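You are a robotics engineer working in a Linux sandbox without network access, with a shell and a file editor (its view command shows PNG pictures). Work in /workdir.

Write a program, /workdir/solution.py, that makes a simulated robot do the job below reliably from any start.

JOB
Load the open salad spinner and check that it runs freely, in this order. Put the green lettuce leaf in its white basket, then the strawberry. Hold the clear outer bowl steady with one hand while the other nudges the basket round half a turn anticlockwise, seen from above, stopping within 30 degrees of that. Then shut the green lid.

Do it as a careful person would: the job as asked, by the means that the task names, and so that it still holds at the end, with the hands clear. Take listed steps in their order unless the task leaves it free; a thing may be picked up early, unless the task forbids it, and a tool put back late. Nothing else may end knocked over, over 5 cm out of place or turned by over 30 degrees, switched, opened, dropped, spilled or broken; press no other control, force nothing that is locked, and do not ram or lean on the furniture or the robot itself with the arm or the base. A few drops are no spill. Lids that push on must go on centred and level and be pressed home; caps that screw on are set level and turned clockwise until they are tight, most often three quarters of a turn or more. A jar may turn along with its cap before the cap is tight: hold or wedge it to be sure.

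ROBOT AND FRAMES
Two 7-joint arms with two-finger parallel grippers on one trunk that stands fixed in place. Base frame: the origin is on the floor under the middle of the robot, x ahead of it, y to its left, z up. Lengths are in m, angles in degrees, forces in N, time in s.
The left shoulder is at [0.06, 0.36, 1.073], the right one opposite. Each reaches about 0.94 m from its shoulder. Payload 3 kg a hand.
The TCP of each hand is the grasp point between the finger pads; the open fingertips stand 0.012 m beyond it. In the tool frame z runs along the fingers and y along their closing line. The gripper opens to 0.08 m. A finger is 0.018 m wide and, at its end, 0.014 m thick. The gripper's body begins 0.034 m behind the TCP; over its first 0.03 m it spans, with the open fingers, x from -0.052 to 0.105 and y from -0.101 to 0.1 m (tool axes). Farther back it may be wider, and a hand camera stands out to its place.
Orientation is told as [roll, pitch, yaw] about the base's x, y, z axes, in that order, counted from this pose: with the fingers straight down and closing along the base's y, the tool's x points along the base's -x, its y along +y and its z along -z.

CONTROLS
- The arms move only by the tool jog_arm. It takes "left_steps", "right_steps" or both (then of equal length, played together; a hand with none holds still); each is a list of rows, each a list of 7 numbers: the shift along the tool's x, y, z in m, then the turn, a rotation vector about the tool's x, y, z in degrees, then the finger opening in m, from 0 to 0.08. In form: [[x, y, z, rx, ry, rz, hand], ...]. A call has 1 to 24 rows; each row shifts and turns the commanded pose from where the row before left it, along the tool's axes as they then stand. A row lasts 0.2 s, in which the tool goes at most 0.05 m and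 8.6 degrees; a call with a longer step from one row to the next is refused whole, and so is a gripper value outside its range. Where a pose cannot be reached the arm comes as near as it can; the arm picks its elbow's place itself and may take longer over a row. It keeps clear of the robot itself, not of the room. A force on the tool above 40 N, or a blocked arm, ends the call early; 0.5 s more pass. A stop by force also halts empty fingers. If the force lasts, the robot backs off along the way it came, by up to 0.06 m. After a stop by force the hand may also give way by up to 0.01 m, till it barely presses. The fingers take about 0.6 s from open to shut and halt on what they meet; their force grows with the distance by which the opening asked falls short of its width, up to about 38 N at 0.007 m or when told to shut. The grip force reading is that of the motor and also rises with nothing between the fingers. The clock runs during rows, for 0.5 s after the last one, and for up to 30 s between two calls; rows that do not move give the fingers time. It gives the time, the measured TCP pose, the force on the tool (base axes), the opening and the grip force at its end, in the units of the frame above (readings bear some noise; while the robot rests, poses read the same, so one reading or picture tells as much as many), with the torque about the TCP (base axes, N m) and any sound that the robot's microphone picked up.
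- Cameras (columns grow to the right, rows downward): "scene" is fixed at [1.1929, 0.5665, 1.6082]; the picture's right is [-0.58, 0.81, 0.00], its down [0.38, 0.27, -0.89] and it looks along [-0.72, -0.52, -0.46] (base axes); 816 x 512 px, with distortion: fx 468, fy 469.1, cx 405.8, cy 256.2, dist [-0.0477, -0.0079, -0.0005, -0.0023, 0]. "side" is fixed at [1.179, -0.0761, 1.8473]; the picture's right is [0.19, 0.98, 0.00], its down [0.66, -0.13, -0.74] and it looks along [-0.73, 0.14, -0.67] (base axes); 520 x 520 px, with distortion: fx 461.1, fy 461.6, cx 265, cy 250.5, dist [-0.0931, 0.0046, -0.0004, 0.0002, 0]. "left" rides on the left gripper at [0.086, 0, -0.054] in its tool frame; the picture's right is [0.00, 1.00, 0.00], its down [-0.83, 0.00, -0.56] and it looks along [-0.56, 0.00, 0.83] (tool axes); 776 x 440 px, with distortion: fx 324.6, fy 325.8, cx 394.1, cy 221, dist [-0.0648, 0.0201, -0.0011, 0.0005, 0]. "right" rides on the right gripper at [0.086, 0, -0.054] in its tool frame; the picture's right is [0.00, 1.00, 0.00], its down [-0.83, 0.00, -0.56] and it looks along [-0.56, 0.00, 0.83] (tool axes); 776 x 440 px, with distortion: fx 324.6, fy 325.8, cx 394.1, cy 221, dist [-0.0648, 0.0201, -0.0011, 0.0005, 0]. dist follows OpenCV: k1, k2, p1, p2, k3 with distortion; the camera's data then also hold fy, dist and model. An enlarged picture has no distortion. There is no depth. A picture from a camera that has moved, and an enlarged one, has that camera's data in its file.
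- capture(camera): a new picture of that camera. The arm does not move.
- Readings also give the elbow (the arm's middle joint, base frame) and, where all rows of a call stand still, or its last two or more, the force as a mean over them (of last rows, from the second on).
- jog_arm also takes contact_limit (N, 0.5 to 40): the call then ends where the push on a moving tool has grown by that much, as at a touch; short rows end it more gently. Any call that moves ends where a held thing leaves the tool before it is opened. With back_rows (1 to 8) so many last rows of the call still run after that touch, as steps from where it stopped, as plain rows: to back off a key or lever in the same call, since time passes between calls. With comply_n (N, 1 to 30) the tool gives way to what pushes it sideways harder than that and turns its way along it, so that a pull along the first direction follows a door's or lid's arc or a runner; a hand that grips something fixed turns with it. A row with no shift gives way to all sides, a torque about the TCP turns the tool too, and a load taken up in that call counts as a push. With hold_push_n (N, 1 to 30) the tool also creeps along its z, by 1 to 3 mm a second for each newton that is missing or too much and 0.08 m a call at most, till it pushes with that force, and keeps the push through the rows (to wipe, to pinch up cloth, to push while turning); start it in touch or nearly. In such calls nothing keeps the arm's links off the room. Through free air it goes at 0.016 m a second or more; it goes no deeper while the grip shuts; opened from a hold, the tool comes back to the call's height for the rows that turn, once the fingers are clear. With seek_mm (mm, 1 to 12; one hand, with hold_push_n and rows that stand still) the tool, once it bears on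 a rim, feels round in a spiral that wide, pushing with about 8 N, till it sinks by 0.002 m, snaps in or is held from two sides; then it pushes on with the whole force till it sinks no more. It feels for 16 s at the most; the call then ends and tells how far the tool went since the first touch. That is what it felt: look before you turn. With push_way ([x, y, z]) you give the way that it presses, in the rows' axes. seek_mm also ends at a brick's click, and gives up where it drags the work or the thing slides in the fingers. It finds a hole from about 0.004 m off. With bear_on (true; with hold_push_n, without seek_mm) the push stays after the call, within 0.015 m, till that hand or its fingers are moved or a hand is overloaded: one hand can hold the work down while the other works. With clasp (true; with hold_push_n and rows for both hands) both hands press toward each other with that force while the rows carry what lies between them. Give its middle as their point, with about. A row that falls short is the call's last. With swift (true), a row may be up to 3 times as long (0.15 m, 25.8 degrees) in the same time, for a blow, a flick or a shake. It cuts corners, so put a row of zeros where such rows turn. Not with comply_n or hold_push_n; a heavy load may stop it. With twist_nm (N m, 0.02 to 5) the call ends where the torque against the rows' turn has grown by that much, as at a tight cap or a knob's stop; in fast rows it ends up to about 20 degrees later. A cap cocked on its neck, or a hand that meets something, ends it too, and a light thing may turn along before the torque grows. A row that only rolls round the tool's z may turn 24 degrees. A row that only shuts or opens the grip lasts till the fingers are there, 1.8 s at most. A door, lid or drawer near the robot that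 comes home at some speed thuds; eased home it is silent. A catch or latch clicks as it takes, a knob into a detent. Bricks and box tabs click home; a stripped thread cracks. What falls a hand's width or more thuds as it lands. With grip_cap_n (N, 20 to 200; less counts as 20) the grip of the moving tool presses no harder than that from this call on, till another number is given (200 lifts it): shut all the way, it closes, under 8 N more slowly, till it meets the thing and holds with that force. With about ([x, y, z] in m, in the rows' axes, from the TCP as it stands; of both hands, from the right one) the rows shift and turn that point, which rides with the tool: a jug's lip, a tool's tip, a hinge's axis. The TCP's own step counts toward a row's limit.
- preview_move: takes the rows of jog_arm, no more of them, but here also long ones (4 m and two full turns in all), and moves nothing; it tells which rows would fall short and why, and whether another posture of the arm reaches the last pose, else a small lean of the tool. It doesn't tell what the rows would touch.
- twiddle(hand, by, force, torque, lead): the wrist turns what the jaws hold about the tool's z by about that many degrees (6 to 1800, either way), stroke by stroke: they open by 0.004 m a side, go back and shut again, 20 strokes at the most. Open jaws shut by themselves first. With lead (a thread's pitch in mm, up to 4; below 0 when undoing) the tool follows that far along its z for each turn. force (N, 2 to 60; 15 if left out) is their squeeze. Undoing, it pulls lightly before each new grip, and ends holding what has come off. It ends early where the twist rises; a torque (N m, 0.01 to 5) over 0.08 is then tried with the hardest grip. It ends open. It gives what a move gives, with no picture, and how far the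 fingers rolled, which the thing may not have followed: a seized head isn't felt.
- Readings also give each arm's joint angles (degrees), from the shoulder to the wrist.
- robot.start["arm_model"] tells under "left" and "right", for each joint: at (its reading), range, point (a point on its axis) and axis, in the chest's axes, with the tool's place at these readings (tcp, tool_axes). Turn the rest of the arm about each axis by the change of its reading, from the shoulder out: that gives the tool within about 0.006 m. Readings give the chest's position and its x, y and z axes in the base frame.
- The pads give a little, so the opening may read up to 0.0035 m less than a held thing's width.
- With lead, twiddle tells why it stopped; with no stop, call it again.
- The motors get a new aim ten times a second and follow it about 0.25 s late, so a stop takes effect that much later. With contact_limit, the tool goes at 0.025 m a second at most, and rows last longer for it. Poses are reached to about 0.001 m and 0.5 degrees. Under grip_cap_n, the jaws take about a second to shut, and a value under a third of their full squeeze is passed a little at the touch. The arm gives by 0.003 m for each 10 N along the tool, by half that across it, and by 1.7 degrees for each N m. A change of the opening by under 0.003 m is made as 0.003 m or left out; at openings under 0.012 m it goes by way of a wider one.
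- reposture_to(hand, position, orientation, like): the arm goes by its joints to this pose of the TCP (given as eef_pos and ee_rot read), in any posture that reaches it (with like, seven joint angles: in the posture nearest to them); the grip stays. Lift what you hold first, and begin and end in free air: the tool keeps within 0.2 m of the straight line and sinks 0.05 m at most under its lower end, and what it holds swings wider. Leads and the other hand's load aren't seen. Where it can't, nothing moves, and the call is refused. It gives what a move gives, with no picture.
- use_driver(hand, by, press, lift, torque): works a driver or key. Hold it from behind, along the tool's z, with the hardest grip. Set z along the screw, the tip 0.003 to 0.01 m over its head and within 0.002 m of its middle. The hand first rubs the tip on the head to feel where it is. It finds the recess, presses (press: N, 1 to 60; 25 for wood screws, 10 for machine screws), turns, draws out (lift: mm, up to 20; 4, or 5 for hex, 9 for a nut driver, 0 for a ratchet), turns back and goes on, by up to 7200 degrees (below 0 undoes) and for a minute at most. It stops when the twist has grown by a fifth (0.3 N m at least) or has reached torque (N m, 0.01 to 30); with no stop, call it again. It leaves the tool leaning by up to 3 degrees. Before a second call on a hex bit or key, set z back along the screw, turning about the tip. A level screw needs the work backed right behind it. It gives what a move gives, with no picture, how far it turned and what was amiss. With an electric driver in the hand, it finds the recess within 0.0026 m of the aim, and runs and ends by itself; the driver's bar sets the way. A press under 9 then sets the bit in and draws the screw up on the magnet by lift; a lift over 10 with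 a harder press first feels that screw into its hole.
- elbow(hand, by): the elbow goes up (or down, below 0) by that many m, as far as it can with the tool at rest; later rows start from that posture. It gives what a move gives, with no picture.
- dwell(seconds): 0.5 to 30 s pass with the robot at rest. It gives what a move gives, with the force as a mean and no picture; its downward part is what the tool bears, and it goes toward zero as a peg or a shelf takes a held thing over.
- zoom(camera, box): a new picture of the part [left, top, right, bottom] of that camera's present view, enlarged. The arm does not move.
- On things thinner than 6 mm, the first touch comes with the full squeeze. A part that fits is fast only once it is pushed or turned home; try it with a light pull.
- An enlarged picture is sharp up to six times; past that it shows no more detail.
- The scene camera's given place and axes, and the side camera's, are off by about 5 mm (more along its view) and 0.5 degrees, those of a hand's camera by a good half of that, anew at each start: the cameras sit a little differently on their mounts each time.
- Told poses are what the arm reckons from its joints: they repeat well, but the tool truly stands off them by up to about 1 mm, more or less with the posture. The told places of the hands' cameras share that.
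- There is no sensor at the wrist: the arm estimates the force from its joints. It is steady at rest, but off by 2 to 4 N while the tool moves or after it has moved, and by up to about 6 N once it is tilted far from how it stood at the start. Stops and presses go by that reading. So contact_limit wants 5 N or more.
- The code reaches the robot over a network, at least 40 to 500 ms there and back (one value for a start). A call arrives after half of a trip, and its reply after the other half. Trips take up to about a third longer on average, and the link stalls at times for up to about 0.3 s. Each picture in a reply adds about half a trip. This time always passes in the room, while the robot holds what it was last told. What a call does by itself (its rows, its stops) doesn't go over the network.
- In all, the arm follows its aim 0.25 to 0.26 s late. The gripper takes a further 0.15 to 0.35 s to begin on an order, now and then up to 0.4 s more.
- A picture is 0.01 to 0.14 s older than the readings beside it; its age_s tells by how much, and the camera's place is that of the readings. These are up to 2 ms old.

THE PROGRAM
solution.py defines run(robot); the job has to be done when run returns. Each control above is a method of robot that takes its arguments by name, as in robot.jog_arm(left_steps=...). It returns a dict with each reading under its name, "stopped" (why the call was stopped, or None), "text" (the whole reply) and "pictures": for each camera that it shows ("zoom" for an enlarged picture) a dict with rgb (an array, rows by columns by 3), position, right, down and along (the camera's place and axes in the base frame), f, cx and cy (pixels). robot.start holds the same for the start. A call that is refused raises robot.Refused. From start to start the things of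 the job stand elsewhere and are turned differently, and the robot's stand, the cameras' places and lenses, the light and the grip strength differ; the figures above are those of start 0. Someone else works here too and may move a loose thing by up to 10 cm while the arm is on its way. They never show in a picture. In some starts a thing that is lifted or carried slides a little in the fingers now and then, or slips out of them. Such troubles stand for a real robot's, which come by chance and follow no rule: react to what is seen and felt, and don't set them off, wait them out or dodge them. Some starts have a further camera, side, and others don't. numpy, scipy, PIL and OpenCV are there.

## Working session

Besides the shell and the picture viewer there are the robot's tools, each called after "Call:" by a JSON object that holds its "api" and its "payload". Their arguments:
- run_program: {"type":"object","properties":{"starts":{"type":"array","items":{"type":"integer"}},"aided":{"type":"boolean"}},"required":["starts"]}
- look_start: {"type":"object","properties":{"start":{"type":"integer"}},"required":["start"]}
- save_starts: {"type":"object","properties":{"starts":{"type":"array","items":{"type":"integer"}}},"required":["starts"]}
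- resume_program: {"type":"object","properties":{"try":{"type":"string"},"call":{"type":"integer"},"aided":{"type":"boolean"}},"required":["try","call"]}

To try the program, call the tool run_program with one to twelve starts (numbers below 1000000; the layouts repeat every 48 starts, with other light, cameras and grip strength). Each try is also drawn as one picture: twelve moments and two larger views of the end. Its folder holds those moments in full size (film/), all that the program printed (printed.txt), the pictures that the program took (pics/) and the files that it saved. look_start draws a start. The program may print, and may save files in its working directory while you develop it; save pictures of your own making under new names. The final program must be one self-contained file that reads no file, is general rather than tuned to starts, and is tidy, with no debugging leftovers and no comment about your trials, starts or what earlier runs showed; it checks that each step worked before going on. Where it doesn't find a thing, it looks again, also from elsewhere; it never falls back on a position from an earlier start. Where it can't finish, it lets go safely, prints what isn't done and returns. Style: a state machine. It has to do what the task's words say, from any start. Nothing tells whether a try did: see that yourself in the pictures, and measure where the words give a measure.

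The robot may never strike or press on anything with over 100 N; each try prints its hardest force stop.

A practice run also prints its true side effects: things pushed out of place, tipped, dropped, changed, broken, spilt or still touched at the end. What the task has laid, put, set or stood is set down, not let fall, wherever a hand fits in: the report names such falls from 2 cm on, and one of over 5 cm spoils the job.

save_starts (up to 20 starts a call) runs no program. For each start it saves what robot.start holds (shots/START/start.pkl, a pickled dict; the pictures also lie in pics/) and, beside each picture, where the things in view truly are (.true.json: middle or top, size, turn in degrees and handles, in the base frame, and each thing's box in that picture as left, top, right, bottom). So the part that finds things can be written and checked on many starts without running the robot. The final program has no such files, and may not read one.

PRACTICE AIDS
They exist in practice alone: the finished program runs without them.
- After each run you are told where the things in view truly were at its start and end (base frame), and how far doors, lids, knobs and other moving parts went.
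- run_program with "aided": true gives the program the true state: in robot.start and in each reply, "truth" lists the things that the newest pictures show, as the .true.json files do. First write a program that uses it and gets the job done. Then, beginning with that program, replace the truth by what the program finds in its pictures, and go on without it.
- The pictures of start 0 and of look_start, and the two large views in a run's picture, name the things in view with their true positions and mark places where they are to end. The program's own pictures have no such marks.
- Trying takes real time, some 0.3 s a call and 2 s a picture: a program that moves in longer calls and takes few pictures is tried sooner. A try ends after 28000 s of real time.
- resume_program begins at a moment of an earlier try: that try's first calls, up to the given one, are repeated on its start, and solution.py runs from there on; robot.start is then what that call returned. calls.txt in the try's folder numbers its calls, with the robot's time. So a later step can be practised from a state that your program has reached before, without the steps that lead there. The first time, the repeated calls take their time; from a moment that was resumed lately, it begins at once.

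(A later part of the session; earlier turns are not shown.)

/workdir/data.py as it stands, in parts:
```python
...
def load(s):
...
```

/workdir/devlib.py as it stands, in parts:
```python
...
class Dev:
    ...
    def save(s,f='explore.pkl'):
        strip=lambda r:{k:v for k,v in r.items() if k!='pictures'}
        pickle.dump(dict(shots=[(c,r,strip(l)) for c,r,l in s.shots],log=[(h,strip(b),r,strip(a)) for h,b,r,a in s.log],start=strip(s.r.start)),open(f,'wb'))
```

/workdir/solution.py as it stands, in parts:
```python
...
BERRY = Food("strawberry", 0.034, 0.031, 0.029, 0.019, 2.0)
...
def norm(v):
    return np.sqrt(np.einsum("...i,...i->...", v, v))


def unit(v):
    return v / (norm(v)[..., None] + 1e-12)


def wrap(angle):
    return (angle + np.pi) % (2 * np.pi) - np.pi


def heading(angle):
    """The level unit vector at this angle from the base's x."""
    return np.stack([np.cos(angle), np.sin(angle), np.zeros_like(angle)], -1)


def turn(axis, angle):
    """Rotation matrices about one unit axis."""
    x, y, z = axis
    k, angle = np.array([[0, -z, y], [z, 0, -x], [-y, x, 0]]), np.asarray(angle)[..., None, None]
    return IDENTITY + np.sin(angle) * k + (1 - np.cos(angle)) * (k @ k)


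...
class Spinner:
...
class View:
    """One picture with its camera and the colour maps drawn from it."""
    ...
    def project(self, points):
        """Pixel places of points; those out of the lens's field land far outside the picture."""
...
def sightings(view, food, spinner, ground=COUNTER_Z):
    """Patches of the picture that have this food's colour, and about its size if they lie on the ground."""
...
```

```bash
cd /workdir; cat src/f_job.py
```

```text
# ---------------------------------------------------------------- the job

OTHER = {"left": "right", "right": "left"}
TOUCH = 6.0                           # N: what stops a guarded move
FAINT = 0.8                           # N: the least grip force that tells of something between the fingers
LEEWAY = 0.05                         # how far a hand that takes food may at first reach past what is known to be free
PATIENCE = 12                         # how often any one state may be entered
LOOKOUTS = [(hand, outward) for outward in (0, -30, 35) for hand in HANDS]
SURROUNDINGS = np.array([(0, 0.25, 0), (0, -0.25, 0), (0, 0.45, 0), (0, -0.45, 0), (-0.2, 0, 0), (0.2, 0, 0)])


class Job:
    """A state machine: each state does one step, checks it, and gives the next state."""

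    def __init__(self, robot):
        self.rig = Rig(robot)
        self.rng = np.random.default_rng(0)
        self.views = self.rig.first_views
        self.spinner = None
        self.lying = {}               # where each food was last seen on the counter
        self.clear_spots = []         # places on the counter that are known to be free of other things
        self.grasp = None             # the plan by which the food in hand was taken
        self.load = ()                # spheres round that food (tool frame)
        self.holder = None            # the hand on the bowl's rim
        self.next_plan = None         # what one state has planned for the next
        self.way_out = {}             # for each hand that is among things, the poses that lead out
        self.loaded = []
        self.contents = self.contents_at_first = None
        self.turned = 0.0
        self.leeway = LEEWAY          # shrinks after a bump

    def run(self):
        state, visits = self.survey, Counter()
        while state:
            visits[state] += 1
            if visits[state] > PATIENCE:
                state = self.give_up
            dev_state(self, state)  # dev
            try:
                state = state()
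            except (Trouble, self.rig.robot.Refused) as trouble:
                print(f"{state.__name__}: {trouble}")
                state = None if state == self.give_up else self.recover
        undone = [f"putting the {food.name} in the basket" for food in (LEAF, BERRY) if food not in self.loaded]
        undone += ["turning the basket"] * self.needs_turn + ["shutting the lid"] * (not self.lid_shut)
        print("Not done: " + ", ".join(undone) + "." if undone else "The job is done.")
        dev_end(self)  # dev

    @property
    def food(self):
        """The food whose turn it is."""
        return next((food for food in (LEAF, BERRY) if food not in self.loaded), None)

    @property
    def needs_turn(self):
        return bool(abs(self.turned - np.pi) > rad(15))

    @property
    def lid_shut(self):
        return self.spinner is not None and self.spinner.lid < rad(20)

    # ------------------------------------------------------------ moving

    def world(self, hand, other_postures=None, without=None):
        other = self.rig.arms[OTHER[hand]]
        outline = other.outline(self.rig.posture(other.hand) if other_postures is None else other_postures)
        lying = [ball for food, seen in self.lying.items() if food is not without for ball in food.balls(seen)]
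        return World(self.rig.arms[hand], outline, self.spinner, lying, self.clear_spots)

    def plan(self, hand, move, beside=None, present=None, without=None):
        """The best plan for a move, with the other arm at rest or in the postures beside."""
        world = self.world(hand, resting(self.rig.arms[OTHER[hand]]) if beside is None else beside, without)
        plan = search(world, move, self.rig.posture(hand) if present is None else present, self.rng)
        dev_plan(plan, move)  # dev
        return plan

    def adapt(self, plan, move, without=None):
        """A plan like this one that suits the move as it now is."""
        world, present = self.world(plan.hand, without=without), self.rig.posture(plan.hand)
        same = assess(world, move, plan.numbers[None], present[None], present, 8)[0]
        if same.fault > plan.fault + 0.001:
            same = min(same, refine(world, move, [same], present, self.rng, spread=0.03), key=lambda plan: plan.rank)
        dev_plan(same, move)  # dev
        return same

    def travel(self, hand, goal):
        """Take an arm through free air to a posture."""
        arm, start = self.rig.arms[hand], self.rig.posture(hand)
        if effort(goal - start) < 0.02:
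            return
        load = self.load if self.carries(hand) else ()
        chain = route(self.world(hand), start, goal, self.rng, self.rig.opening[hand], load)
        if chain is None:
            raise Trouble(f"no clear way for the {hand} arm")
        for a, b in zip(chain, chain[1:]):
            stops = np.linspace(a, b, int(effort(b - a) / 0.8) + 2)
            for before, after in zip(stops, stops[1:]):
                if norm(arm.outline(self.rig.posture(hand)) - arm.outline(before)).max() > 0.05:
                    raise Trouble(f"the {hand} arm took another posture")
                self.rig.swing(hand, after)
                self.check_load()

    def park(self, hand):
        self.travel(hand, resting(self.rig.arms[hand]))

    def begin(self, plan, make_move, look, without=None):
        """Go to a plan's start and look from there, till what is seen no longer changes it much.  Gives the plan."""
        for _ in range(4):
            if not plan.usable:
                raise Trouble(f"the {plan.hand} hand has no room for it")
            self.travel(plan.hand, plan.postures[0])
            look(plan.hand)
            plan = self.adapt(plan, make_move(), without)
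            if plan.usable and effort(plan.postures[0] - self.rig.posture(plan.hand)) < 0.1:
                return plan
        raise Trouble("things keep moving")

    def enter(self, plan, first, last, short=0.0):
        """Go along a part of a plan, noting the way back.  A touch may stop the hand that much short of its end."""
        positions, rots = plan.positions[:last + 1], plan.rots[:last + 1]
        why = self.rig.jog(plan.hand, positions[first:], rots[first:], contact_limit=TOUCH)
        left = norm(positions - self.rig.told[plan.hand][0])
        passed = max(np.argmin(left), 1)
        self.way_out[plan.hand] = positions[passed - 1::-1], rots[passed - 1::-1]
        if why and left[-1] > short:
            stray = self.world(plan.hand).stray(*self.rig.arms[plan.hand].spheres(self.rig.posture(plan.hand), HULL))
            self.leeway = max(stray - 0.02, 0.005)
            raise Trouble(why)

    def withdraw(self, hand):
        """Back a hand out along the way it came."""
        if hand in self.way_out:
            positions, rots = self.way_out.pop(hand)
            why = self.rig.jog(hand, positions, rots, step=0.015)
            if why and self.carries(hand):            # a call also ends where the food slips
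                reached = np.argmin(norm(positions - self.rig.told[hand][0]))
                why = self.rig.jog(hand, positions[reached:], rots[reached:], contact_limit=TOUCH)
            if why:
                raise Trouble(why)

    def let_go(self, hand):
        self.rig.grip(hand, self.rig.gap(hand) + 0.012)
        if self.carries(hand):
            self.grasp = None
        self.withdraw(hand)

    def carries(self, hand):
        return self.grasp is not None and self.grasp.hand == hand

    def squeeze(self, hand, food, load):
        """Close on soft food till a light touch holds it: each try backs off, and ends a millimetre narrower."""
        aim = min(food.width + np.abs(load[:, 1]).max() + 0.002, self.rig.opening[hand] - 2 * JAW_STEP)
        for _ in range(60):
            self.rig.grip(hand, aim + 2 * JAW_STEP)
            while (before := self.rig.gap(hand)) > aim + JAW_STEP - 0.0005:
                if self.rig.narrow(hand) > food.grip or before - self.rig.gap(hand) < JAW_STEP - 0.0007:
                    return
            aim = self.rig.gap(hand) - 0.001
            if aim < 0.7 * food.width:
                break
        raise Trouble(f"the {food.name} is not between the fingers")

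    def still_carries(self):
        """Whether the food is in hand: by touch, or else by sight."""
        hand = self.grasp.hand
        if self.rig.read(hand, "grasp_force") < FAINT:
            if not between_fingers(self.rig.view(hand), self.food, *self.rig.pose(hand)):
                self.grasp = None
        return self.grasp is not None

    def check_load(self):
        if self.grasp and not self.still_carries():
            raise Trouble(f"the {self.food.name} has slipped out")

    def check_pinch(self, *_):
        if not 0.001 < self.rig.gap(self.holder) < 0.008:
            raise Trouble("the bowl is not held")

    # ------------------------------------------------------------ looking

    def look_at(self, target, distances, slant):
        """A picture of a place, from whichever hand can get one."""
        for hand in sorted(HANDS, key=lambda hand: norm(self.rig.pose(hand)[0] - target)):
            plan = self.plan(hand, looking(target, self.spinner, distances, slant))
            if plan.rank < 8:
                self.park(OTHER[hand])
                self.travel(hand, plan.postures[0])
                return self.rig.view(hand)
        return None

    def set_spinner(self, spinner):
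        if spinner is None:
            raise Trouble("the spinner is not where it was")
        self.spinner = spinner
        dev_spinner(spinner)  # dev

    def check_ring(self, hand):
        self.set_spinner(centre_on_ring(self.rig.view(hand), self.spinner))

    def check_tab(self, hand):
        self.set_spinner(face_by_lid(self.rig.view(hand), self.spinner))

    def check_food(self, hand):
        """Set the food's place right from a close picture."""
        food, before = self.food, self.lying[self.food]
        seen = [s for s in sightings(self.rig.view(hand), food, self.spinner) if norm(s.position - before.position) < 0.15]
        if not seen:
            raise Trouble(f"the {food.name} is not where it was")
        seen = max(seen, key=lambda s: s.weight)
        self.note(food, replace(seen, axis=before.axis + wrap(2 * (seen.axis - before.axis)) / 2))

    def note(self, food, seen):
        self.lying[food] = seen
        self.clear_spots.append(seen.position)
        dev_food(food, seen)  # dev

    # ------------------------------------------------------------ states

    def survey(self):
        """Find the spinner, and the food as far as it shows."""
        known = self.spinner
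        for hand, outward in [(None, None)] + LOOKOUTS:
            if hand:
                self.park(OTHER[hand])
                self.travel(hand, resting(self.rig.arms[hand], outward))
                self.views.append(self.rig.view(hand))
            spinner, score = find_spinner(self.views, known)
            dev_print("    spinner score %.2f" % score)  # dev
            if known and spinner.is_like(known):
                self.set_spinner(known)
                break
            if score > 0.5 or self.spinner is None:
                self.set_spinner(spinner)
            if score > 1.0:
                break
        else:
            self.spinner = known or self.spinner
            raise Trouble("the spinner is nowhere to be seen")
        self.lying = {}
        for food in (LEAF, BERRY):
            if food not in self.loaded and not (self.grasp and food is self.food):
                seen = find_food(self.views, food, self.spinner)
                if seen and seen.eyes > 1:
                    self.note(food, seen)
        return self.choose()

    def choose(self):
        """The state for the first step that is still to do."""
        if self.lid_shut:
            return self.give_up if self.food or self.needs_turn else self.retire
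        if self.grasp:
            return self.place
        if self.food:
            return self.pick if self.food in self.lying else self.seek
        if not self.contents:
            return self.inspect
        return self.hold if self.needs_turn else self.shut

    def seek(self):
        """Look for the food from above: in the basket, where it seems to lie, and all round the spinner."""
        food, views = self.food, []
        self.inspect()
        if self.food is not food:
            return self.choose()
        hint = find_food(self.views, food, self.spinner)
        spots = sorted(self.spinner.centre + COUNTER_Z * Z + SURROUNDINGS, key=self.spinner.to_lid)
        for target in ([hint.position] if hint else []) + spots:
            views += filter(None, [self.look_at(target, (0.4, 0.55), rad(35))])
            seen = find_food(views, food, self.spinner)
            if seen and seen.weight > 0.5:
                self.note(food, seen)
                return self.pick
        raise Trouble(f"the {food.name} is nowhere to be seen")

    def grasping(self):
        return grasping(self.food, self.lying[self.food], self.leeway)

    def as_held(self, grasp):
        """Spheres round the food that a grasp takes, in the tool frame."""
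        balls = self.food.balls(self.lying[self.food])
        return np.c_[(balls[:, :3] - grasp.positions[-1]) @ grasp.rots[-1], balls[:, 3]]

    def placing(self, load):
        taken = [self.contents.length_of(food) for food in self.loaded if self.contents.holds(food)]
        return placing(self.food, load, self.spinner, taken)

    def pick(self):
        """Take the food with the hand that can best take it and put it in."""
        food, options = self.food, []
        for hand in sorted(HANDS, key=lambda hand: norm(self.rig.arms[hand].shoulder - self.lying[food].position)):
            grasp = self.plan(hand, self.grasping(), without=food)
            if grasp.usable:
                place = self.plan(hand, self.placing(self.as_held(grasp)), present=grasp.postures[0], without=food)
                options.append((grasp, place))
                if sum(plan.rank for plan in options[-1]) < 6:
                    break
        if not options:
            self.leeway += 0.02
            raise Trouble(f"the {food.name} is out of reach")
        grasp, place = min(options, key=lambda pair: 2 * pair[0].rank + pair[1].rank)
        hand = grasp.hand
        self.park(OTHER[hand])
        self.rig.grip(hand, self.grasping().opening)
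        grasp = self.begin(grasp, self.grasping, self.check_food, food)
        aim = self.lying[food]
        self.enter(grasp, 0, 3)
        self.check_food(hand)
        if norm(self.lying[food].position - aim.position) > 0.009 or abs(self.lying[food].axis - aim.axis) > rad(15):
            raise Trouble(f"the {food.name} has been moved")
        self.enter(grasp, 4, 5, short=0.004)
        self.squeeze(hand, food, self.as_held(grasp))
        self.grasp, self.load, self.next_plan = grasp, self.as_held(grasp), place
        del self.lying[food]
        self.withdraw(hand)
        self.check_load()
        return self.place

    def place(self):
        """Lower the food into the basket and let go of it there."""
        hand = self.grasp.hand
        plan, self.next_plan = self.next_plan or self.plan(hand, self.placing(self.load)), None
        plan = self.begin(plan, lambda: self.placing(self.load), self.check_ring)
        self.enter(plan, 0, 6, short=0.015)
        dev_view(self.rig, hand)  # dev
        self.let_go(hand)
        return self.inspect

    def inspect(self):
        """Look into the basket: what lies in it, and how far it has gone round."""
        self.leeway = LEEWAY
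        view = self.look_at(self.spinner.centre + FLOOR_Z * Z, (0.28, 0.42), rad(22))
        self.set_spinner(view and centre_on_ring(view, self.spinner))
        self.set_spinner(face_by_lid(view, self.spinner) or self.spinner)
        self.contents = Contents(view, self.spinner)
        self.loaded = [food for food in (LEAF, BERRY) if food in self.loaded or self.contents.holds(food)]
        if not self.food:
            self.contents_at_first = self.contents_at_first or self.contents
            self.turned = self.contents.turned_since(self.contents_at_first, self.turned)
        dev_contents(self, self.contents)  # dev
        return self.choose()

    def plan_both(self, holder):
        """Plans for one hand to hold the bowl and the other to nudge the basket, clear of each other."""
        hands, moves, samples = (holder, OTHER[holder]), (holding(self.spinner), nudging(self.spinner)), []
        for hand, move in zip(hands, moves):
            world = self.world(hand, resting(self.rig.arms[OTHER[hand]]))
            samples.append(sample(world, move, self.rig.posture(hand), self.rng)[:250])
        nudgers = np.array([self.rig.arms[hands[1]].outline(plan.postures[[2, 5]]) for plan in samples[1]])
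        costs = np.array([plan.cost + 150 * plan.fault for plan in samples[1]])

        def together(hold):
            room = (to_spheres(nudgers[..., :3], self.rig.arms[holder].outline(hold.postures[-1])) - nudgers[..., 3]).min(1)
            return hold.cost + 150 * hold.fault + (costs + 80 * (0.05 - room).clip(0)).min()

        nudge = self.plan(hands[1], moves[1], min(samples[0], key=together).postures[-1])
        return self.plan(holder, moves[0], nudge.postures[[0, 2, 5]]), nudge

    def hold(self):
        """Pinch the rim of the outer bowl."""
        hold, nudge = min(map(self.plan_both, HANDS), key=lambda pair: pair[0].rank + pair[1].rank)
        self.holder, self.next_plan = hold.hand, nudge
        self.park(nudge.hand)
        self.rig.grip(hold.hand, holding(self.spinner).opening)
        hold = self.begin(hold, lambda: holding(self.spinner), self.check_ring)
        self.enter(hold, 0, 3, short=0.002)
        self.rig.grip(hold.hand, 0.0)
        self.check_pinch()
        return self.nudge

    def nudge(self):
        """Feel for the basket's ring, and take it round in short strokes by what is missing of half a turn."""
        hand, self.contents = self.next_plan.hand, None
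        self.rig.grip(hand, 0.0)
        plan = self.begin(self.next_plan, lambda: nudging(self.spinner), self.check_pinch)
        self.enter(plan, 0, 1)
        self.way_out[hand] = plan.positions[1::-1], plan.rots[1::-1]
        spot, rot = plan.positions[2], plan.rots[2]
        touched = self.rig.jog(hand, [spot - 0.008 * Z], [rot], step=0.002, contact_limit=5)
        height = self.rig.told[hand][0][2] - spot[2]
        if not touched or height > 0.004:
            raise Trouble("the basket's ring was not felt")
        self.rig.move(hand, [spot + 0.012 * Z], [rot])
        spot = spot + (min(height, 0.001) - 0.0012) * Z
        count = int(abs(np.pi - self.turned) / STROKE + 0.9)
        stroke = (np.pi - self.turned) / count
        swings = turn(Z, STROKE / 2 + stroke * np.linspace(-0.5, 0.5, 11))
        arc, rots = self.spinner.centre + swings @ (spot - self.spinner.centre), swings @ rot
        for _ in range(count):
            self.rig.move(hand, arc[[5, 0, 0, 0, 0]] + np.outer((0.012, 0.012, 0.003, 0, 0), Z), rots[[5, 0, 0, 0, 0]])
            self.turned += stroke
            self.rig.move(hand, arc, rots)
            self.rig.move(hand, arc[-1] + np.outer((0.003, 0.012), Z), rots[[-1, -1]])
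            self.check_pinch()
        self.next_plan = None
        self.withdraw(hand)
        self.let_go(self.holder)
        return self.inspect

    def shutting(self):
        return shutting(self.spinner, (0.0, rad(40)))

    def shut(self):
        """Lead the lid down by its tab, and ease it home."""
        plan = min((self.plan(hand, self.shutting()) for hand in HANDS), key=lambda plan: plan.rank)
        hand = plan.hand
        self.park(OTHER[hand])
        self.rig.grip(hand, self.shutting().opening)
        plan = self.begin(plan, self.shutting, self.check_tab)
        self.enter(plan, 0, 2)
        self.rig.grip(hand, TAB_WIDTH + 0.004)
        if self.rig.grip(hand, TAB_WIDTH - 0.002) < 2:
            raise Trouble("the lid's tab is not between the fingers")
        dev_view(self.rig, hand)  # dev
        if not self.rig.jog(hand, plan.positions[3:-2], plan.rots[3:-2], step=0.012):
            dev_view(self.rig, hand)  # dev
            self.rig.jog(hand, [plan.positions[-2] - 0.005 * Z], [plan.rots[-2]], step=0.003, contact_limit=TOUCH)
        dev_view(self.rig, hand)  # dev
        position, rot = self.rig.told[hand]
        self.way_out[hand] = [position - 0.05 * rot[:, 2]], [rot]
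        self.spinner = replace(self.spinner, lid=0.0)
        self.let_go(hand)
        return self.check_lid

    def check_lid(self):
        views = self.rig.fixed_views() + [self.rig.view(hand) for hand in HANDS]
        self.spinner = replace(self.spinner, lid=lid_angle(views, self.spinner))
        view = self.look_at(self.spinner.centre + HINGE_Z * Z, (0.3, 0.45), rad(45))
        self.spinner = replace(self.spinner, lid=lid_angle(views + [view] * bool(view), self.spinner))
        dev_print("    lid angle", np.degrees(self.spinner.lid))  # dev
        return self.choose()

    def retire(self):
        for hand in HANDS:
            self.park(hand)

    def free_hands(self):
        """Get the hands out of whatever they were doing.  Food that is held stays in hand."""
        self.next_plan = None
        for hand in reversed(list(self.way_out)):
            if self.carries(hand) and self.still_carries():
                self.withdraw(hand)
            else:
                self.let_go(hand)
        if self.grasp:
            self.still_carries()

    def recover(self):
        """Free the hands and take stock again."""
        self.free_hands()
        if self.spinner.lid < rad(45):
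            return self.check_lid
        self.views = self.rig.fixed_views() + [self.rig.view(hand) for hand in HANDS]
        return self.survey

    def give_up(self):
        """Put back what is in hand, and clear away."""
        self.free_hands()
        if self.grasp:
            self.travel(self.grasp.hand, self.grasp.postures[0])
            self.enter(self.grasp, 0, 5, short=0.03)
            self.let_go(self.grasp.hand)
        return self.retire()


def run(robot):
    Job(robot).run()
```

```bash
cd /workdir; ls; cat t34.py; cat t31.py; cat grips.sh show.sh; ls runs | tail -30
```

```text
build.py
data.py
devlib.py
ed1.py
exp.py
exp2.py
exp3.py
exp4.py
exp5.py
geo.py
grips.sh
mkexp.py
pics
runs
shots
show.sh
show_truth.py
solution.py
src
start0
sub.py
t1.py
t10.py
t11.py
t12.py
t13.py
t14.py
t15.py
t16.py
t17.py
t18.py
t19.py
t2.py
t20.py
t21.py
t22.py
t3.py
t30.py
t31.py
t32.py
t33.py
t34.py
t4.py
t5.py
t6.py
t7.py
t8.py
t9.py
tmp
"""collect close berry crops with truth"""
import sys,glob,json,re,pickle,numpy as np
from PIL import Image
import solution as S
out=[]
def pose(j):
    c,s=np.cos(S.CAMERA_LEAN),np.sin(S.CAMERA_LEAN)
    rot=np.array([j[k] for k in ('right','down','along')]).T@np.array([[0,1,0],[-c,0,-s],[-s,0,c]])
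    return np.array(j['position'])-rot@S.CAMERA_PLACE,rot
for r in sorted(glob.glob('runs/03[2469]_start*')+glob.glob('runs/04[0]_start*')+glob.glob('runs/02[0-9]_start*')):
    try: txt=open(r+'/printed.txt').read(); mt={}
    except: continue
    tr=[(np.array(eval(a)),float(b),int(c)) for a,b,c in re.findall(r'strawberry \((\[.*?\]), (\S+), (\d+)',txt)]
    tr=[t for t in tr if t[0][2]<0.918]
    sp=re.search(r'spinner \[ ?(\S+) +(\S+) *\] (\S+)',txt)
    if not tr or not sp or not glob.glob(r+'/pics/000_left.json'): continue
    spn=S.Spinner(np.array([float(sp[1]),float(sp[2]),0]),np.radians(float(sp[3])))
    for h in S.HANDS:
        j=json.load(open(r+'/pics/000_%s.json'%h)); j['rgb']=np.array(Image.open(r+'/pics/000_%s.png'%h).convert('RGB'))
        mt[h]=S.mount_error(j,*pose(j))
    seen=[]
    for f in sorted(glob.glob(r+'/pics/*.png')):
        if not ('left' in f or 'right' in f): continue
        j=json.load(open(f[:-4]+'.json'))
        if min(S.norm(t[0]-j['position']) for t in tr)>0.3 or any(S.norm(np.array(j['position'])-p)<0.01 for p in seen): continue
        seen.append(np.array(j['position']))
        j['rgb']=np.array(Image.open(f).convert('RGB')); shift=pose(j)[1]@mt['left' if 'left' in f else 'right']
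        for s in S.sightings(S.View(j,shift),S.BERRY,spn):
            t=min(tr,key=lambda t:S.norm(t[0]-s.position))
            if S.norm(t[0]-s.position)<0.008: out.append((f,shift,spn.centre,spn.facing,t))
pickle.dump(out,open('tmp/berries.pkl','wb')); print(len(out))
import sys,glob,json,re,numpy as np
from PIL import Image
sys.path.insert(0,'tmp')
import solution as S, old_solution as O
res=[]
for r in sys.argv[1:]:
    txt=open(r+'/printed.txt').read()
    m=re.search(r'strawberry \(\[(.*?)\]',txt)
    sp=re.search(r'spinner \[ ?(\S+) +(\S+) *\] (\S+)',txt)
    if not m or not sp: continue
    true=np.array([eval(x) for x in re.findall(r'strawberry \((\[.*?\])',txt)]); true=true[true[:,2]<0.918]
    out=[]
    def pose(j):
        c,s=np.cos(S.CAMERA_LEAN),np.sin(S.CAMERA_LEAN)
        rot=np.array([j[k] for k in ('right','down','along')]).T@np.array([[0,1,0],[-c,0,-s],[-s,0,c]])
        return np.array(j['position'])-rot@S.CAMERA_PLACE,rot
    mt={}
    for h in S.HANDS:
        j=json.load(open(r+'/pics/000_%s.json'%h)); j['rgb']=np.array(Image.open(r+'/pics/000_%s.png'%h).convert('RGB'))
        mt[h]=S.mount_error(j,*pose(j))
    for f in sorted(glob.glob(r+'/pics/*.png')):
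        if not ('left' in f or 'right' in f): continue
        j=json.load(open(f[:-4]+'.json'))
        d=S.norm(true-j['position']).min()
        if d>0.25: continue
        j['rgb']=np.array(Image.open(f).convert('RGB'))
        row=[]
        for M in (O,S):
            spn=M.Spinner(np.array([float(sp[1]),float(sp[2]),0]),np.radians(float(sp[3])))
            ss=[(S.norm(s.position[:2]-true[:,:2]).min(),s.weight) for s in M.sightings(M.View(j,pose(j)[1]@mt['left' if 'left' in f else 'right']),M.BERRY,spn)]
            ss=[s for s in ss if s[0]<0.02]
            row+=list(max(ss,key=lambda s:s[1])) if ss else [np.nan,0]
        if row[1] or row[3]: out.append('%.2f: %.1f/%.2f>%.1f/%.2f'%(d,row[0]*1000,row[1],row[2]*1000,row[3])); res.append(row)
    print(r[5:],' | '.join(out[:7]))
res=np.array(res); print(np.nanmean(res,0), np.nanmax(res,0), (res[:,1]==0).sum(), (res[:,3]==0).sum())
#!/bin/bash
# gripper history round each food pick: gap:force
for r in "$@"; do echo "== $r"; awk '/^STATE (pick|place)/{if($2=="pick")printf "\n"; printf "[%s] ",$2; on=1; next} /^STATE/{on=0} /slipped|moved|between/{printf "<%s> ",$0} on && /gap/{for(i=1;i<=NF;i++) if($i=="gap"){split($(i+1),a,"/"); if(a[1]<0.05 && ($(i+2)>=0.25 || last)){printf "%s%.1f:%s%s ", ($3=="repost"?"r":""), a[1]*1000,$(i+2), ($0~/heard/?"(thud)":""); last=1} else last=0}}' $r/printed.txt; echo; done
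#!/bin/bash
# condensed log of a run
grep -v "repost" $1/printed.txt | grep -vE "^ +$|STATE choose" | awk '/jog_ar/ && !/stopped|heard|reach/ {next} {print}' | cut -c1-${2:-190}
030_start2
031_start2
032_start1
032_start2
032_start5
032_start6
033_start1
034_start1
035_start1
036_start1
036_start13
036_start17
036_start18
036_start21
036_start7
037_start13
038_start13
039_start0
039_start13
039_start3
039_start4
039_start8
039_start9
040_start10
040_start11
040_start12
040_start14
040_start3
040_start8
041_start13
```

```bash
cd /workdir; export OMP_NUM_THREADS=1 OPENBLAS_NUM_THREADS=1; cat > t35.py <<'EOF'
import pickle,json,numpy as np,cv2
from PIL import Image
import solution as S
D=pickle.load(open('tmp/berries.pkl','rb'))
tiles=[]
for f,shift,c,fa,t in D[::2][:32]:
    j=json.load(open(f[:-4]+'.json')); j['rgb']=np.array(Image.open(f).convert('RGB'))
    v=S.View(j,shift); p=t[0]; ax=S.heading(np.radians(t[1]+90))
    u=v.project(p); r=0.03*v.focal[0]/S.norm(p-v.position)*1.15
    M=np.array([[90/r,0,90-u[0]*90/r],[0,90/r,90-u[1]*90/r]])
    im=cv2.warpAffine(j['rgb'],M,(180,180),flags=cv2.INTER_CUBIC)
    for k,col in ((0.017,(0,0,255)),(-0.017,(255,255,0)),(0,(255,255,255))):
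        q=M@np.r_[v.project(p+k*ax),1]; cv2.circle(im,tuple(int(x) for x in q),2,col,-1)
    el=np.degrees(np.arcsin(S.unit(v.position-p)[2]))
    cv2.putText(im,'%.2f el%.0f t%d'%(S.norm(p-v.position),el,t[2]),(2,12),0,0.42,(255,255,0))
    tiles.append(im)
while len(tiles)%8: tiles.append(tiles[0]*0)
Image.fromarray(np.vstack([np.hstack(tiles[i:i+8]) for i in range(0,len(tiles),8)])).save('tmp/v2.png')
EOF
python t35.py
```

```text
(no output)
```

View /workdir/tmp/v2.png

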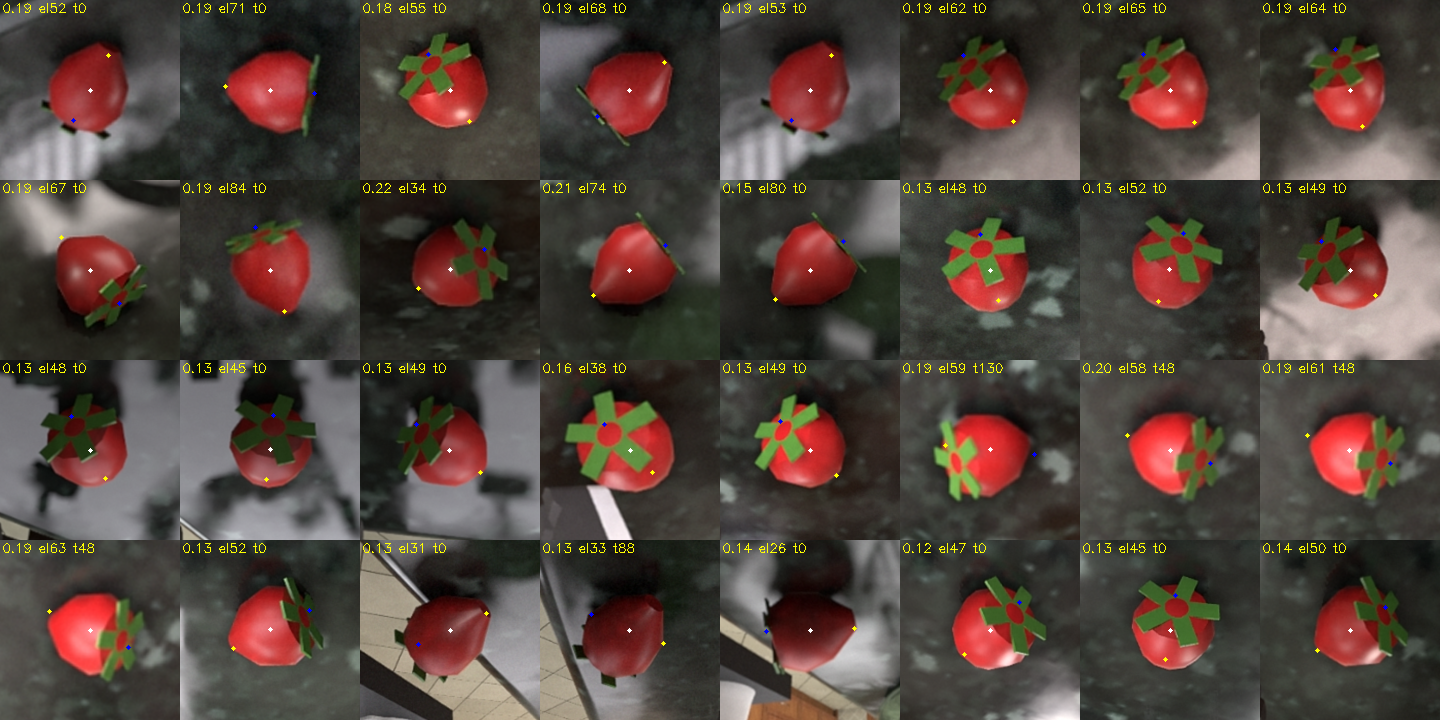

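```bash
cd /workdir; export OMP_NUM_THREADS=1 OPENBLAS_NUM_THREADS=1; cat > t36.py <<'EOF'
import pickle,json,numpy as np,cv2
from PIL import Image
from scipy.optimize import least_squares
import solution as S
from solution import *
D=pickle.load(open('tmp/berries.pkl','rb'))
items=[]
for f,shift,c,fa,t in D:
    if t[2]>10: continue
    j=json.load(open(f[:-4]+'.json')); j['rgb']=np.array(Image.open(f).convert('RGB'))
    v=S.View(j,shift)
    s=min(S.sightings(v,BERRY,Spinner(c,fa)),key=lambda s:norm(s.position-t[0]))
    u=v.project(s.position); r=0.026*v.focal[0]/((s.position-v.position)@v.axes[2])
    hue,sat,val=cv2.split(cv2.cvtColor(v.rgb,cv2.COLOR_RGB2HSV))
    yy,xx=np.indices(hue.shape); near=np.hypot(xx-u[0],yy-u[1])<r
    red=cv2.morphologyEx((v.red&near).astype(np.uint8),cv2.MORPH_OPEN,np.ones((2,2)))
    cal=cv2.morphologyEx(((abs(hue-95)<35)&(sat>0.42)&(val>25)&near).astype(np.uint8),cv2.MORPH_OPEN,np.ones((2,2)))
    rp=np.argwhere(red)[:,::-1]-0.5; cp=np.argwhere(cal)[:,::-1]-0.5
    v.rgb=v.green=v.leafy=v.red=None; v.light=np.zeros(v.light.shape,bool)
    items.append((f,v,s.position,rp,cp,t[0],np.radians(t[1]+90)))
pickle.dump(items,open('tmp/berries2.pkl','wb'))
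EOF
python t36.py; cat > t37.py <<'EOF'
import pickle,numpy as np
from scipy.optimize import least_squares
from solution import *
items=pickle.load(open('tmp/berries2.pkl','rb'))
ways=heading(np.linspace(0,2*np.pi,24,endpoint=False))[:,:2]
a=np.linspace(0,2*np.pi,16,endpoint=False)
def body(prof): return np.vstack([np.c_[np.full(16,t),r*np.cos(a),r*np.sin(a)] for t,r in prof])
def resid(it,prof,yaws):
    f,v,p,rp,cp,tp,ty=it
    pts=p+body(prof)@turn(Z,yaws).swapaxes(-1,-2)
    scale=((p-v.position)@v.axes[2])/v.focal[0]*1000
    d=((rp@ways.T).max(0)-(v.project(pts)@ways.T).max(1))*scale
    F=np.fft.rfft(d); F[:,:2]=0
    return np.fft.irfft(F)
P0=np.array([(-0.018,0.002),(-0.006,0.012),(0.001,0.0145),(0.008,0.0145),(0.015,0.009)])
r=least_squares(lambda x:np.r_[np.concatenate([resid(it,x.reshape(-1,2)/1000,np.array([it[6]]))[0] for it in items]),0.5*(x-P0.ravel()*1000)],P0.ravel()*1000,loss='soft_l1',f_scale=0.5,diff_step=0.02)
P=r.x.reshape(-1,2)/1000; print(P)
yaws=np.radians(np.arange(0,360,5.))
out=[]
for it in items:
    f,v,p,rp,cp,tp,ty=it
    m=np.abs(resid(it,P,yaws)).mean(1)
    scale=((p-v.position)@v.axes[2])/v.focal[0]*1000
    area=len(cp)*scale**2
    if len(cp):
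        c=norm(v.project(p+0.015*heading(yaws))-np.median(cp,0))*scale
    else: c=0*m
    e=lambda m:np.degrees(wrap(yaws[np.argmin(m)]-ty))
    tot=m+0.1*min(area/100,1)*c
    out.append([e(m),e(c),e(tot)])
    print(f[5:],'area %.0f'%area,'shape %.0f (%.2f, med %.2f) calyx %.0f (%.1f) both %.0f'%(e(m),m.min(),np.median(m),e(c),c.min(),e(tot)))
out=np.array(out); out=np.abs((out+90)%180-90); print(np.median(out,0),np.quantile(out,0.9,0),out.max(0))
EOF
python t37.py
```

```text
[[-0.0198  0.004 ]
 [-0.0099  0.0138]
 [ 0.0009  0.0173]
 [ 0.0072  0.0162]
 [ 0.0128  0.0126]]
032_start1/pics/059_left.png area 0 shape -6 (0.45, med 1.05) calyx 49 (0.0) both -6
032_start1/pics/062_left.png area 0 shape -11 (0.49, med 0.87) calyx 49 (0.0) both -11
032_start2/pics/063_left.png area 23 shape -4 (0.36, med 1.49) calyx 11 (0.3) both -4
032_start2/pics/065_left.png area 15 shape -4 (0.35, med 1.36) calyx -29 (2.5) both -4
032_start5/pics/058_left.png area 216 shape -5 (0.33, med 0.82) calyx -10 (3.7) both -5
032_start5/pics/061_left.png area 283 shape -45 (0.30, med 0.63) calyx -15 (4.0) both -15
032_start6/pics/123_left.png area 0 shape 0 (0.34, med 1.32) calyx 85 (0.0) both 0
032_start6/pics/125_left.png area 3 shape 0 (0.41, med 1.29) calyx 45 (7.6) both 0
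036_start1/pics/063_left.png area 0 shape -1 (0.50, med 1.16) calyx 49 (0.0) both -1
036_start1/pics/065_left.png area 0 shape -6 (0.67, med 0.98) calyx 49 (0.0) both -6
036_start13/pics/079_left.png area 176 shape -103 (0.62, med 1.00) calyx -3 (3.5) both -3
036_start13/pics/082_left.png area 156 shape -109 (0.64, med 0.85) calyx 6 (1.0) both 6
036_start13/pics/094_left.png area 177 shape -114 (0.54, med 1.11) calyx 1 (2.4) both 1
036_start13/pics/096_left.png area 222 shape 1 (0.29, med 0.74) calyx -9 (4.7) both -4
036_start13/pics/143_left.png area 163 shape -5 (0.70, med 1.16) calyx -10 (3.2) both -10
036_start13/pics/145_left.png area 214 shape 155 (0.55, med 0.92) calyx -15 (4.2) both -15
036_start17/pics/069_left.png area 131 shape -107 (0.52, med 1.10) calyx -2 (3.1) both 3
036_start17/pics/072_left.png area 87 shape 3 (0.38, med 1.30) calyx -7 (1.7) both -2
036_start18/pics/062_left.png area 86 shape 3 (0.43, med 1.65) calyx 13 (0.7) both 8
036_start18/pics/065_left.png area 159 shape 123 (0.58, med 1.06) calyx -2 (2.9) both -2
036_start21/pics/061_left.png area 210 shape -20 (0.55, med 0.76) calyx -15 (3.5) both -20
036_start21/pics/065_left.png area 214 shape -180 (0.54, med 0.73) calyx -10 (4.1) both -5
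036_start21/pics/082_left.png area 0 shape 0 (0.39, med 1.50) calyx 120 (0.0) both 0
036_start21/pics/084_left.png area 0 shape 0 (0.35, med 1.43) calyx 120 (0.0) both 0
036_start21/pics/087_left.png area 3 shape 0 (0.29, med 1.48) calyx -40 (4.1) both 0
036_start7/pics/067_left.png area 211 shape 5 (0.35, med 0.93) calyx -10 (2.9) both 0
036_start7/pics/070_left.png area 287 shape 5 (0.27, med 0.70) calyx -10 (4.4) both -5
039_start0/pics/061_left.png area 208 shape -1 (0.34, med 0.89) calyx -11 (3.9) both -1
039_start0/pics/064_left.png area 267 shape -1 (0.28, med 0.79) calyx -11 (5.8) both -11
039_start13/pics/079_left.png area 164 shape -103 (0.56, med 1.06) calyx -3 (1.9) both 2
039_start13/pics/082_left.png area 211 shape 2 (0.29, med 0.73) calyx -8 (4.7) both -8
039_start4/pics/057_left.png area 172 shape 124 (0.64, med 1.00) calyx -6 (2.5) both -6
039_start4/pics/059_left.png area 244 shape 4 (0.33, med 0.78) calyx -11 (3.9) both -6
039_start4/pics/083_left.png area 203 shape -1 (0.45, med 0.88) calyx -6 (4.2) both -1
039_start4/pics/085_left.png area 279 shape -1 (0.27, med 0.69) calyx -6 (5.3) both -1
039_start4/pics/096_left.png area 145 shape -106 (0.56, med 1.03) calyx 4 (3.0) both -1
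039_start4/pics/098_left.png area 193 shape 4 (0.24, med 0.82) calyx -1 (4.9) both 4
039_start8/pics/069_left.png area 164 shape -110 (0.53, med 1.13) calyx 0 (2.2) both 0
039_start8/pics/072_left.png area 326 shape 143 (1.57, med 1.81) calyx -2 (4.2) both -2
039_start8/pics/082_left.png area 196 shape -97 (0.54, med 1.08) calyx -7 (3.2) both 3
039_start8/pics/085_left.png area 236 shape 3 (0.34, med 0.73) calyx -7 (4.6) both -2
039_start9/pics/060_left.png area 106 shape -2 (0.49, med 1.13) calyx -2 (0.5) both -2
039_start9/pics/063_left.png area 129 shape -2 (0.45, med 0.90) calyx -7 (0.9) both -2
040_start10/pics/061_left.png area 8 shape 2 (0.48, med 1.18) calyx 12 (6.4) both 2
040_start10/pics/063_left.png area 19 shape -3 (0.87, med 1.44) calyx -28 (3.6) both -3
040_start11/pics/072_left.png area 4 shape 10 (0.75, med 1.45) calyx -40 (4.5) both 10
040_start11/pics/075_left.png area 0 shape 15 (1.47, med 2.07) calyx -160 (0.0) both 15
040_start12/pics/083_left.png area 162 shape -2 (0.35, med 1.11) calyx -2 (0.2) both -2
040_start12/pics/086_left.png area 227 shape -7 (0.54, med 0.81) calyx -12 (4.9) both -7
040_start14/pics/052_left.png area 231 shape 2 (0.34, med 0.84) calyx -13 (4.3) both -8
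040_start14/pics/055_left.png area 300 shape -13 (0.24, med 0.70) calyx -8 (5.8) both -13
040_start3/pics/073_left.png area 157 shape -5 (0.27, med 1.10) calyx 0 (0.5) both 0
040_start3/pics/075_left.png area 182 shape -5 (0.45, med 0.94) calyx -5 (2.9) both -5
040_start8/pics/060_left.png area 185 shape -5 (0.70, med 1.09) calyx -5 (3.2) both -5
040_start8/pics/062_left.png area 236 shape -5 (0.23, med 0.68) calyx -10 (4.3) both -5
[ 5. 10.  4.] [70.6 49.  11. ] [83. 85. 20.]
```

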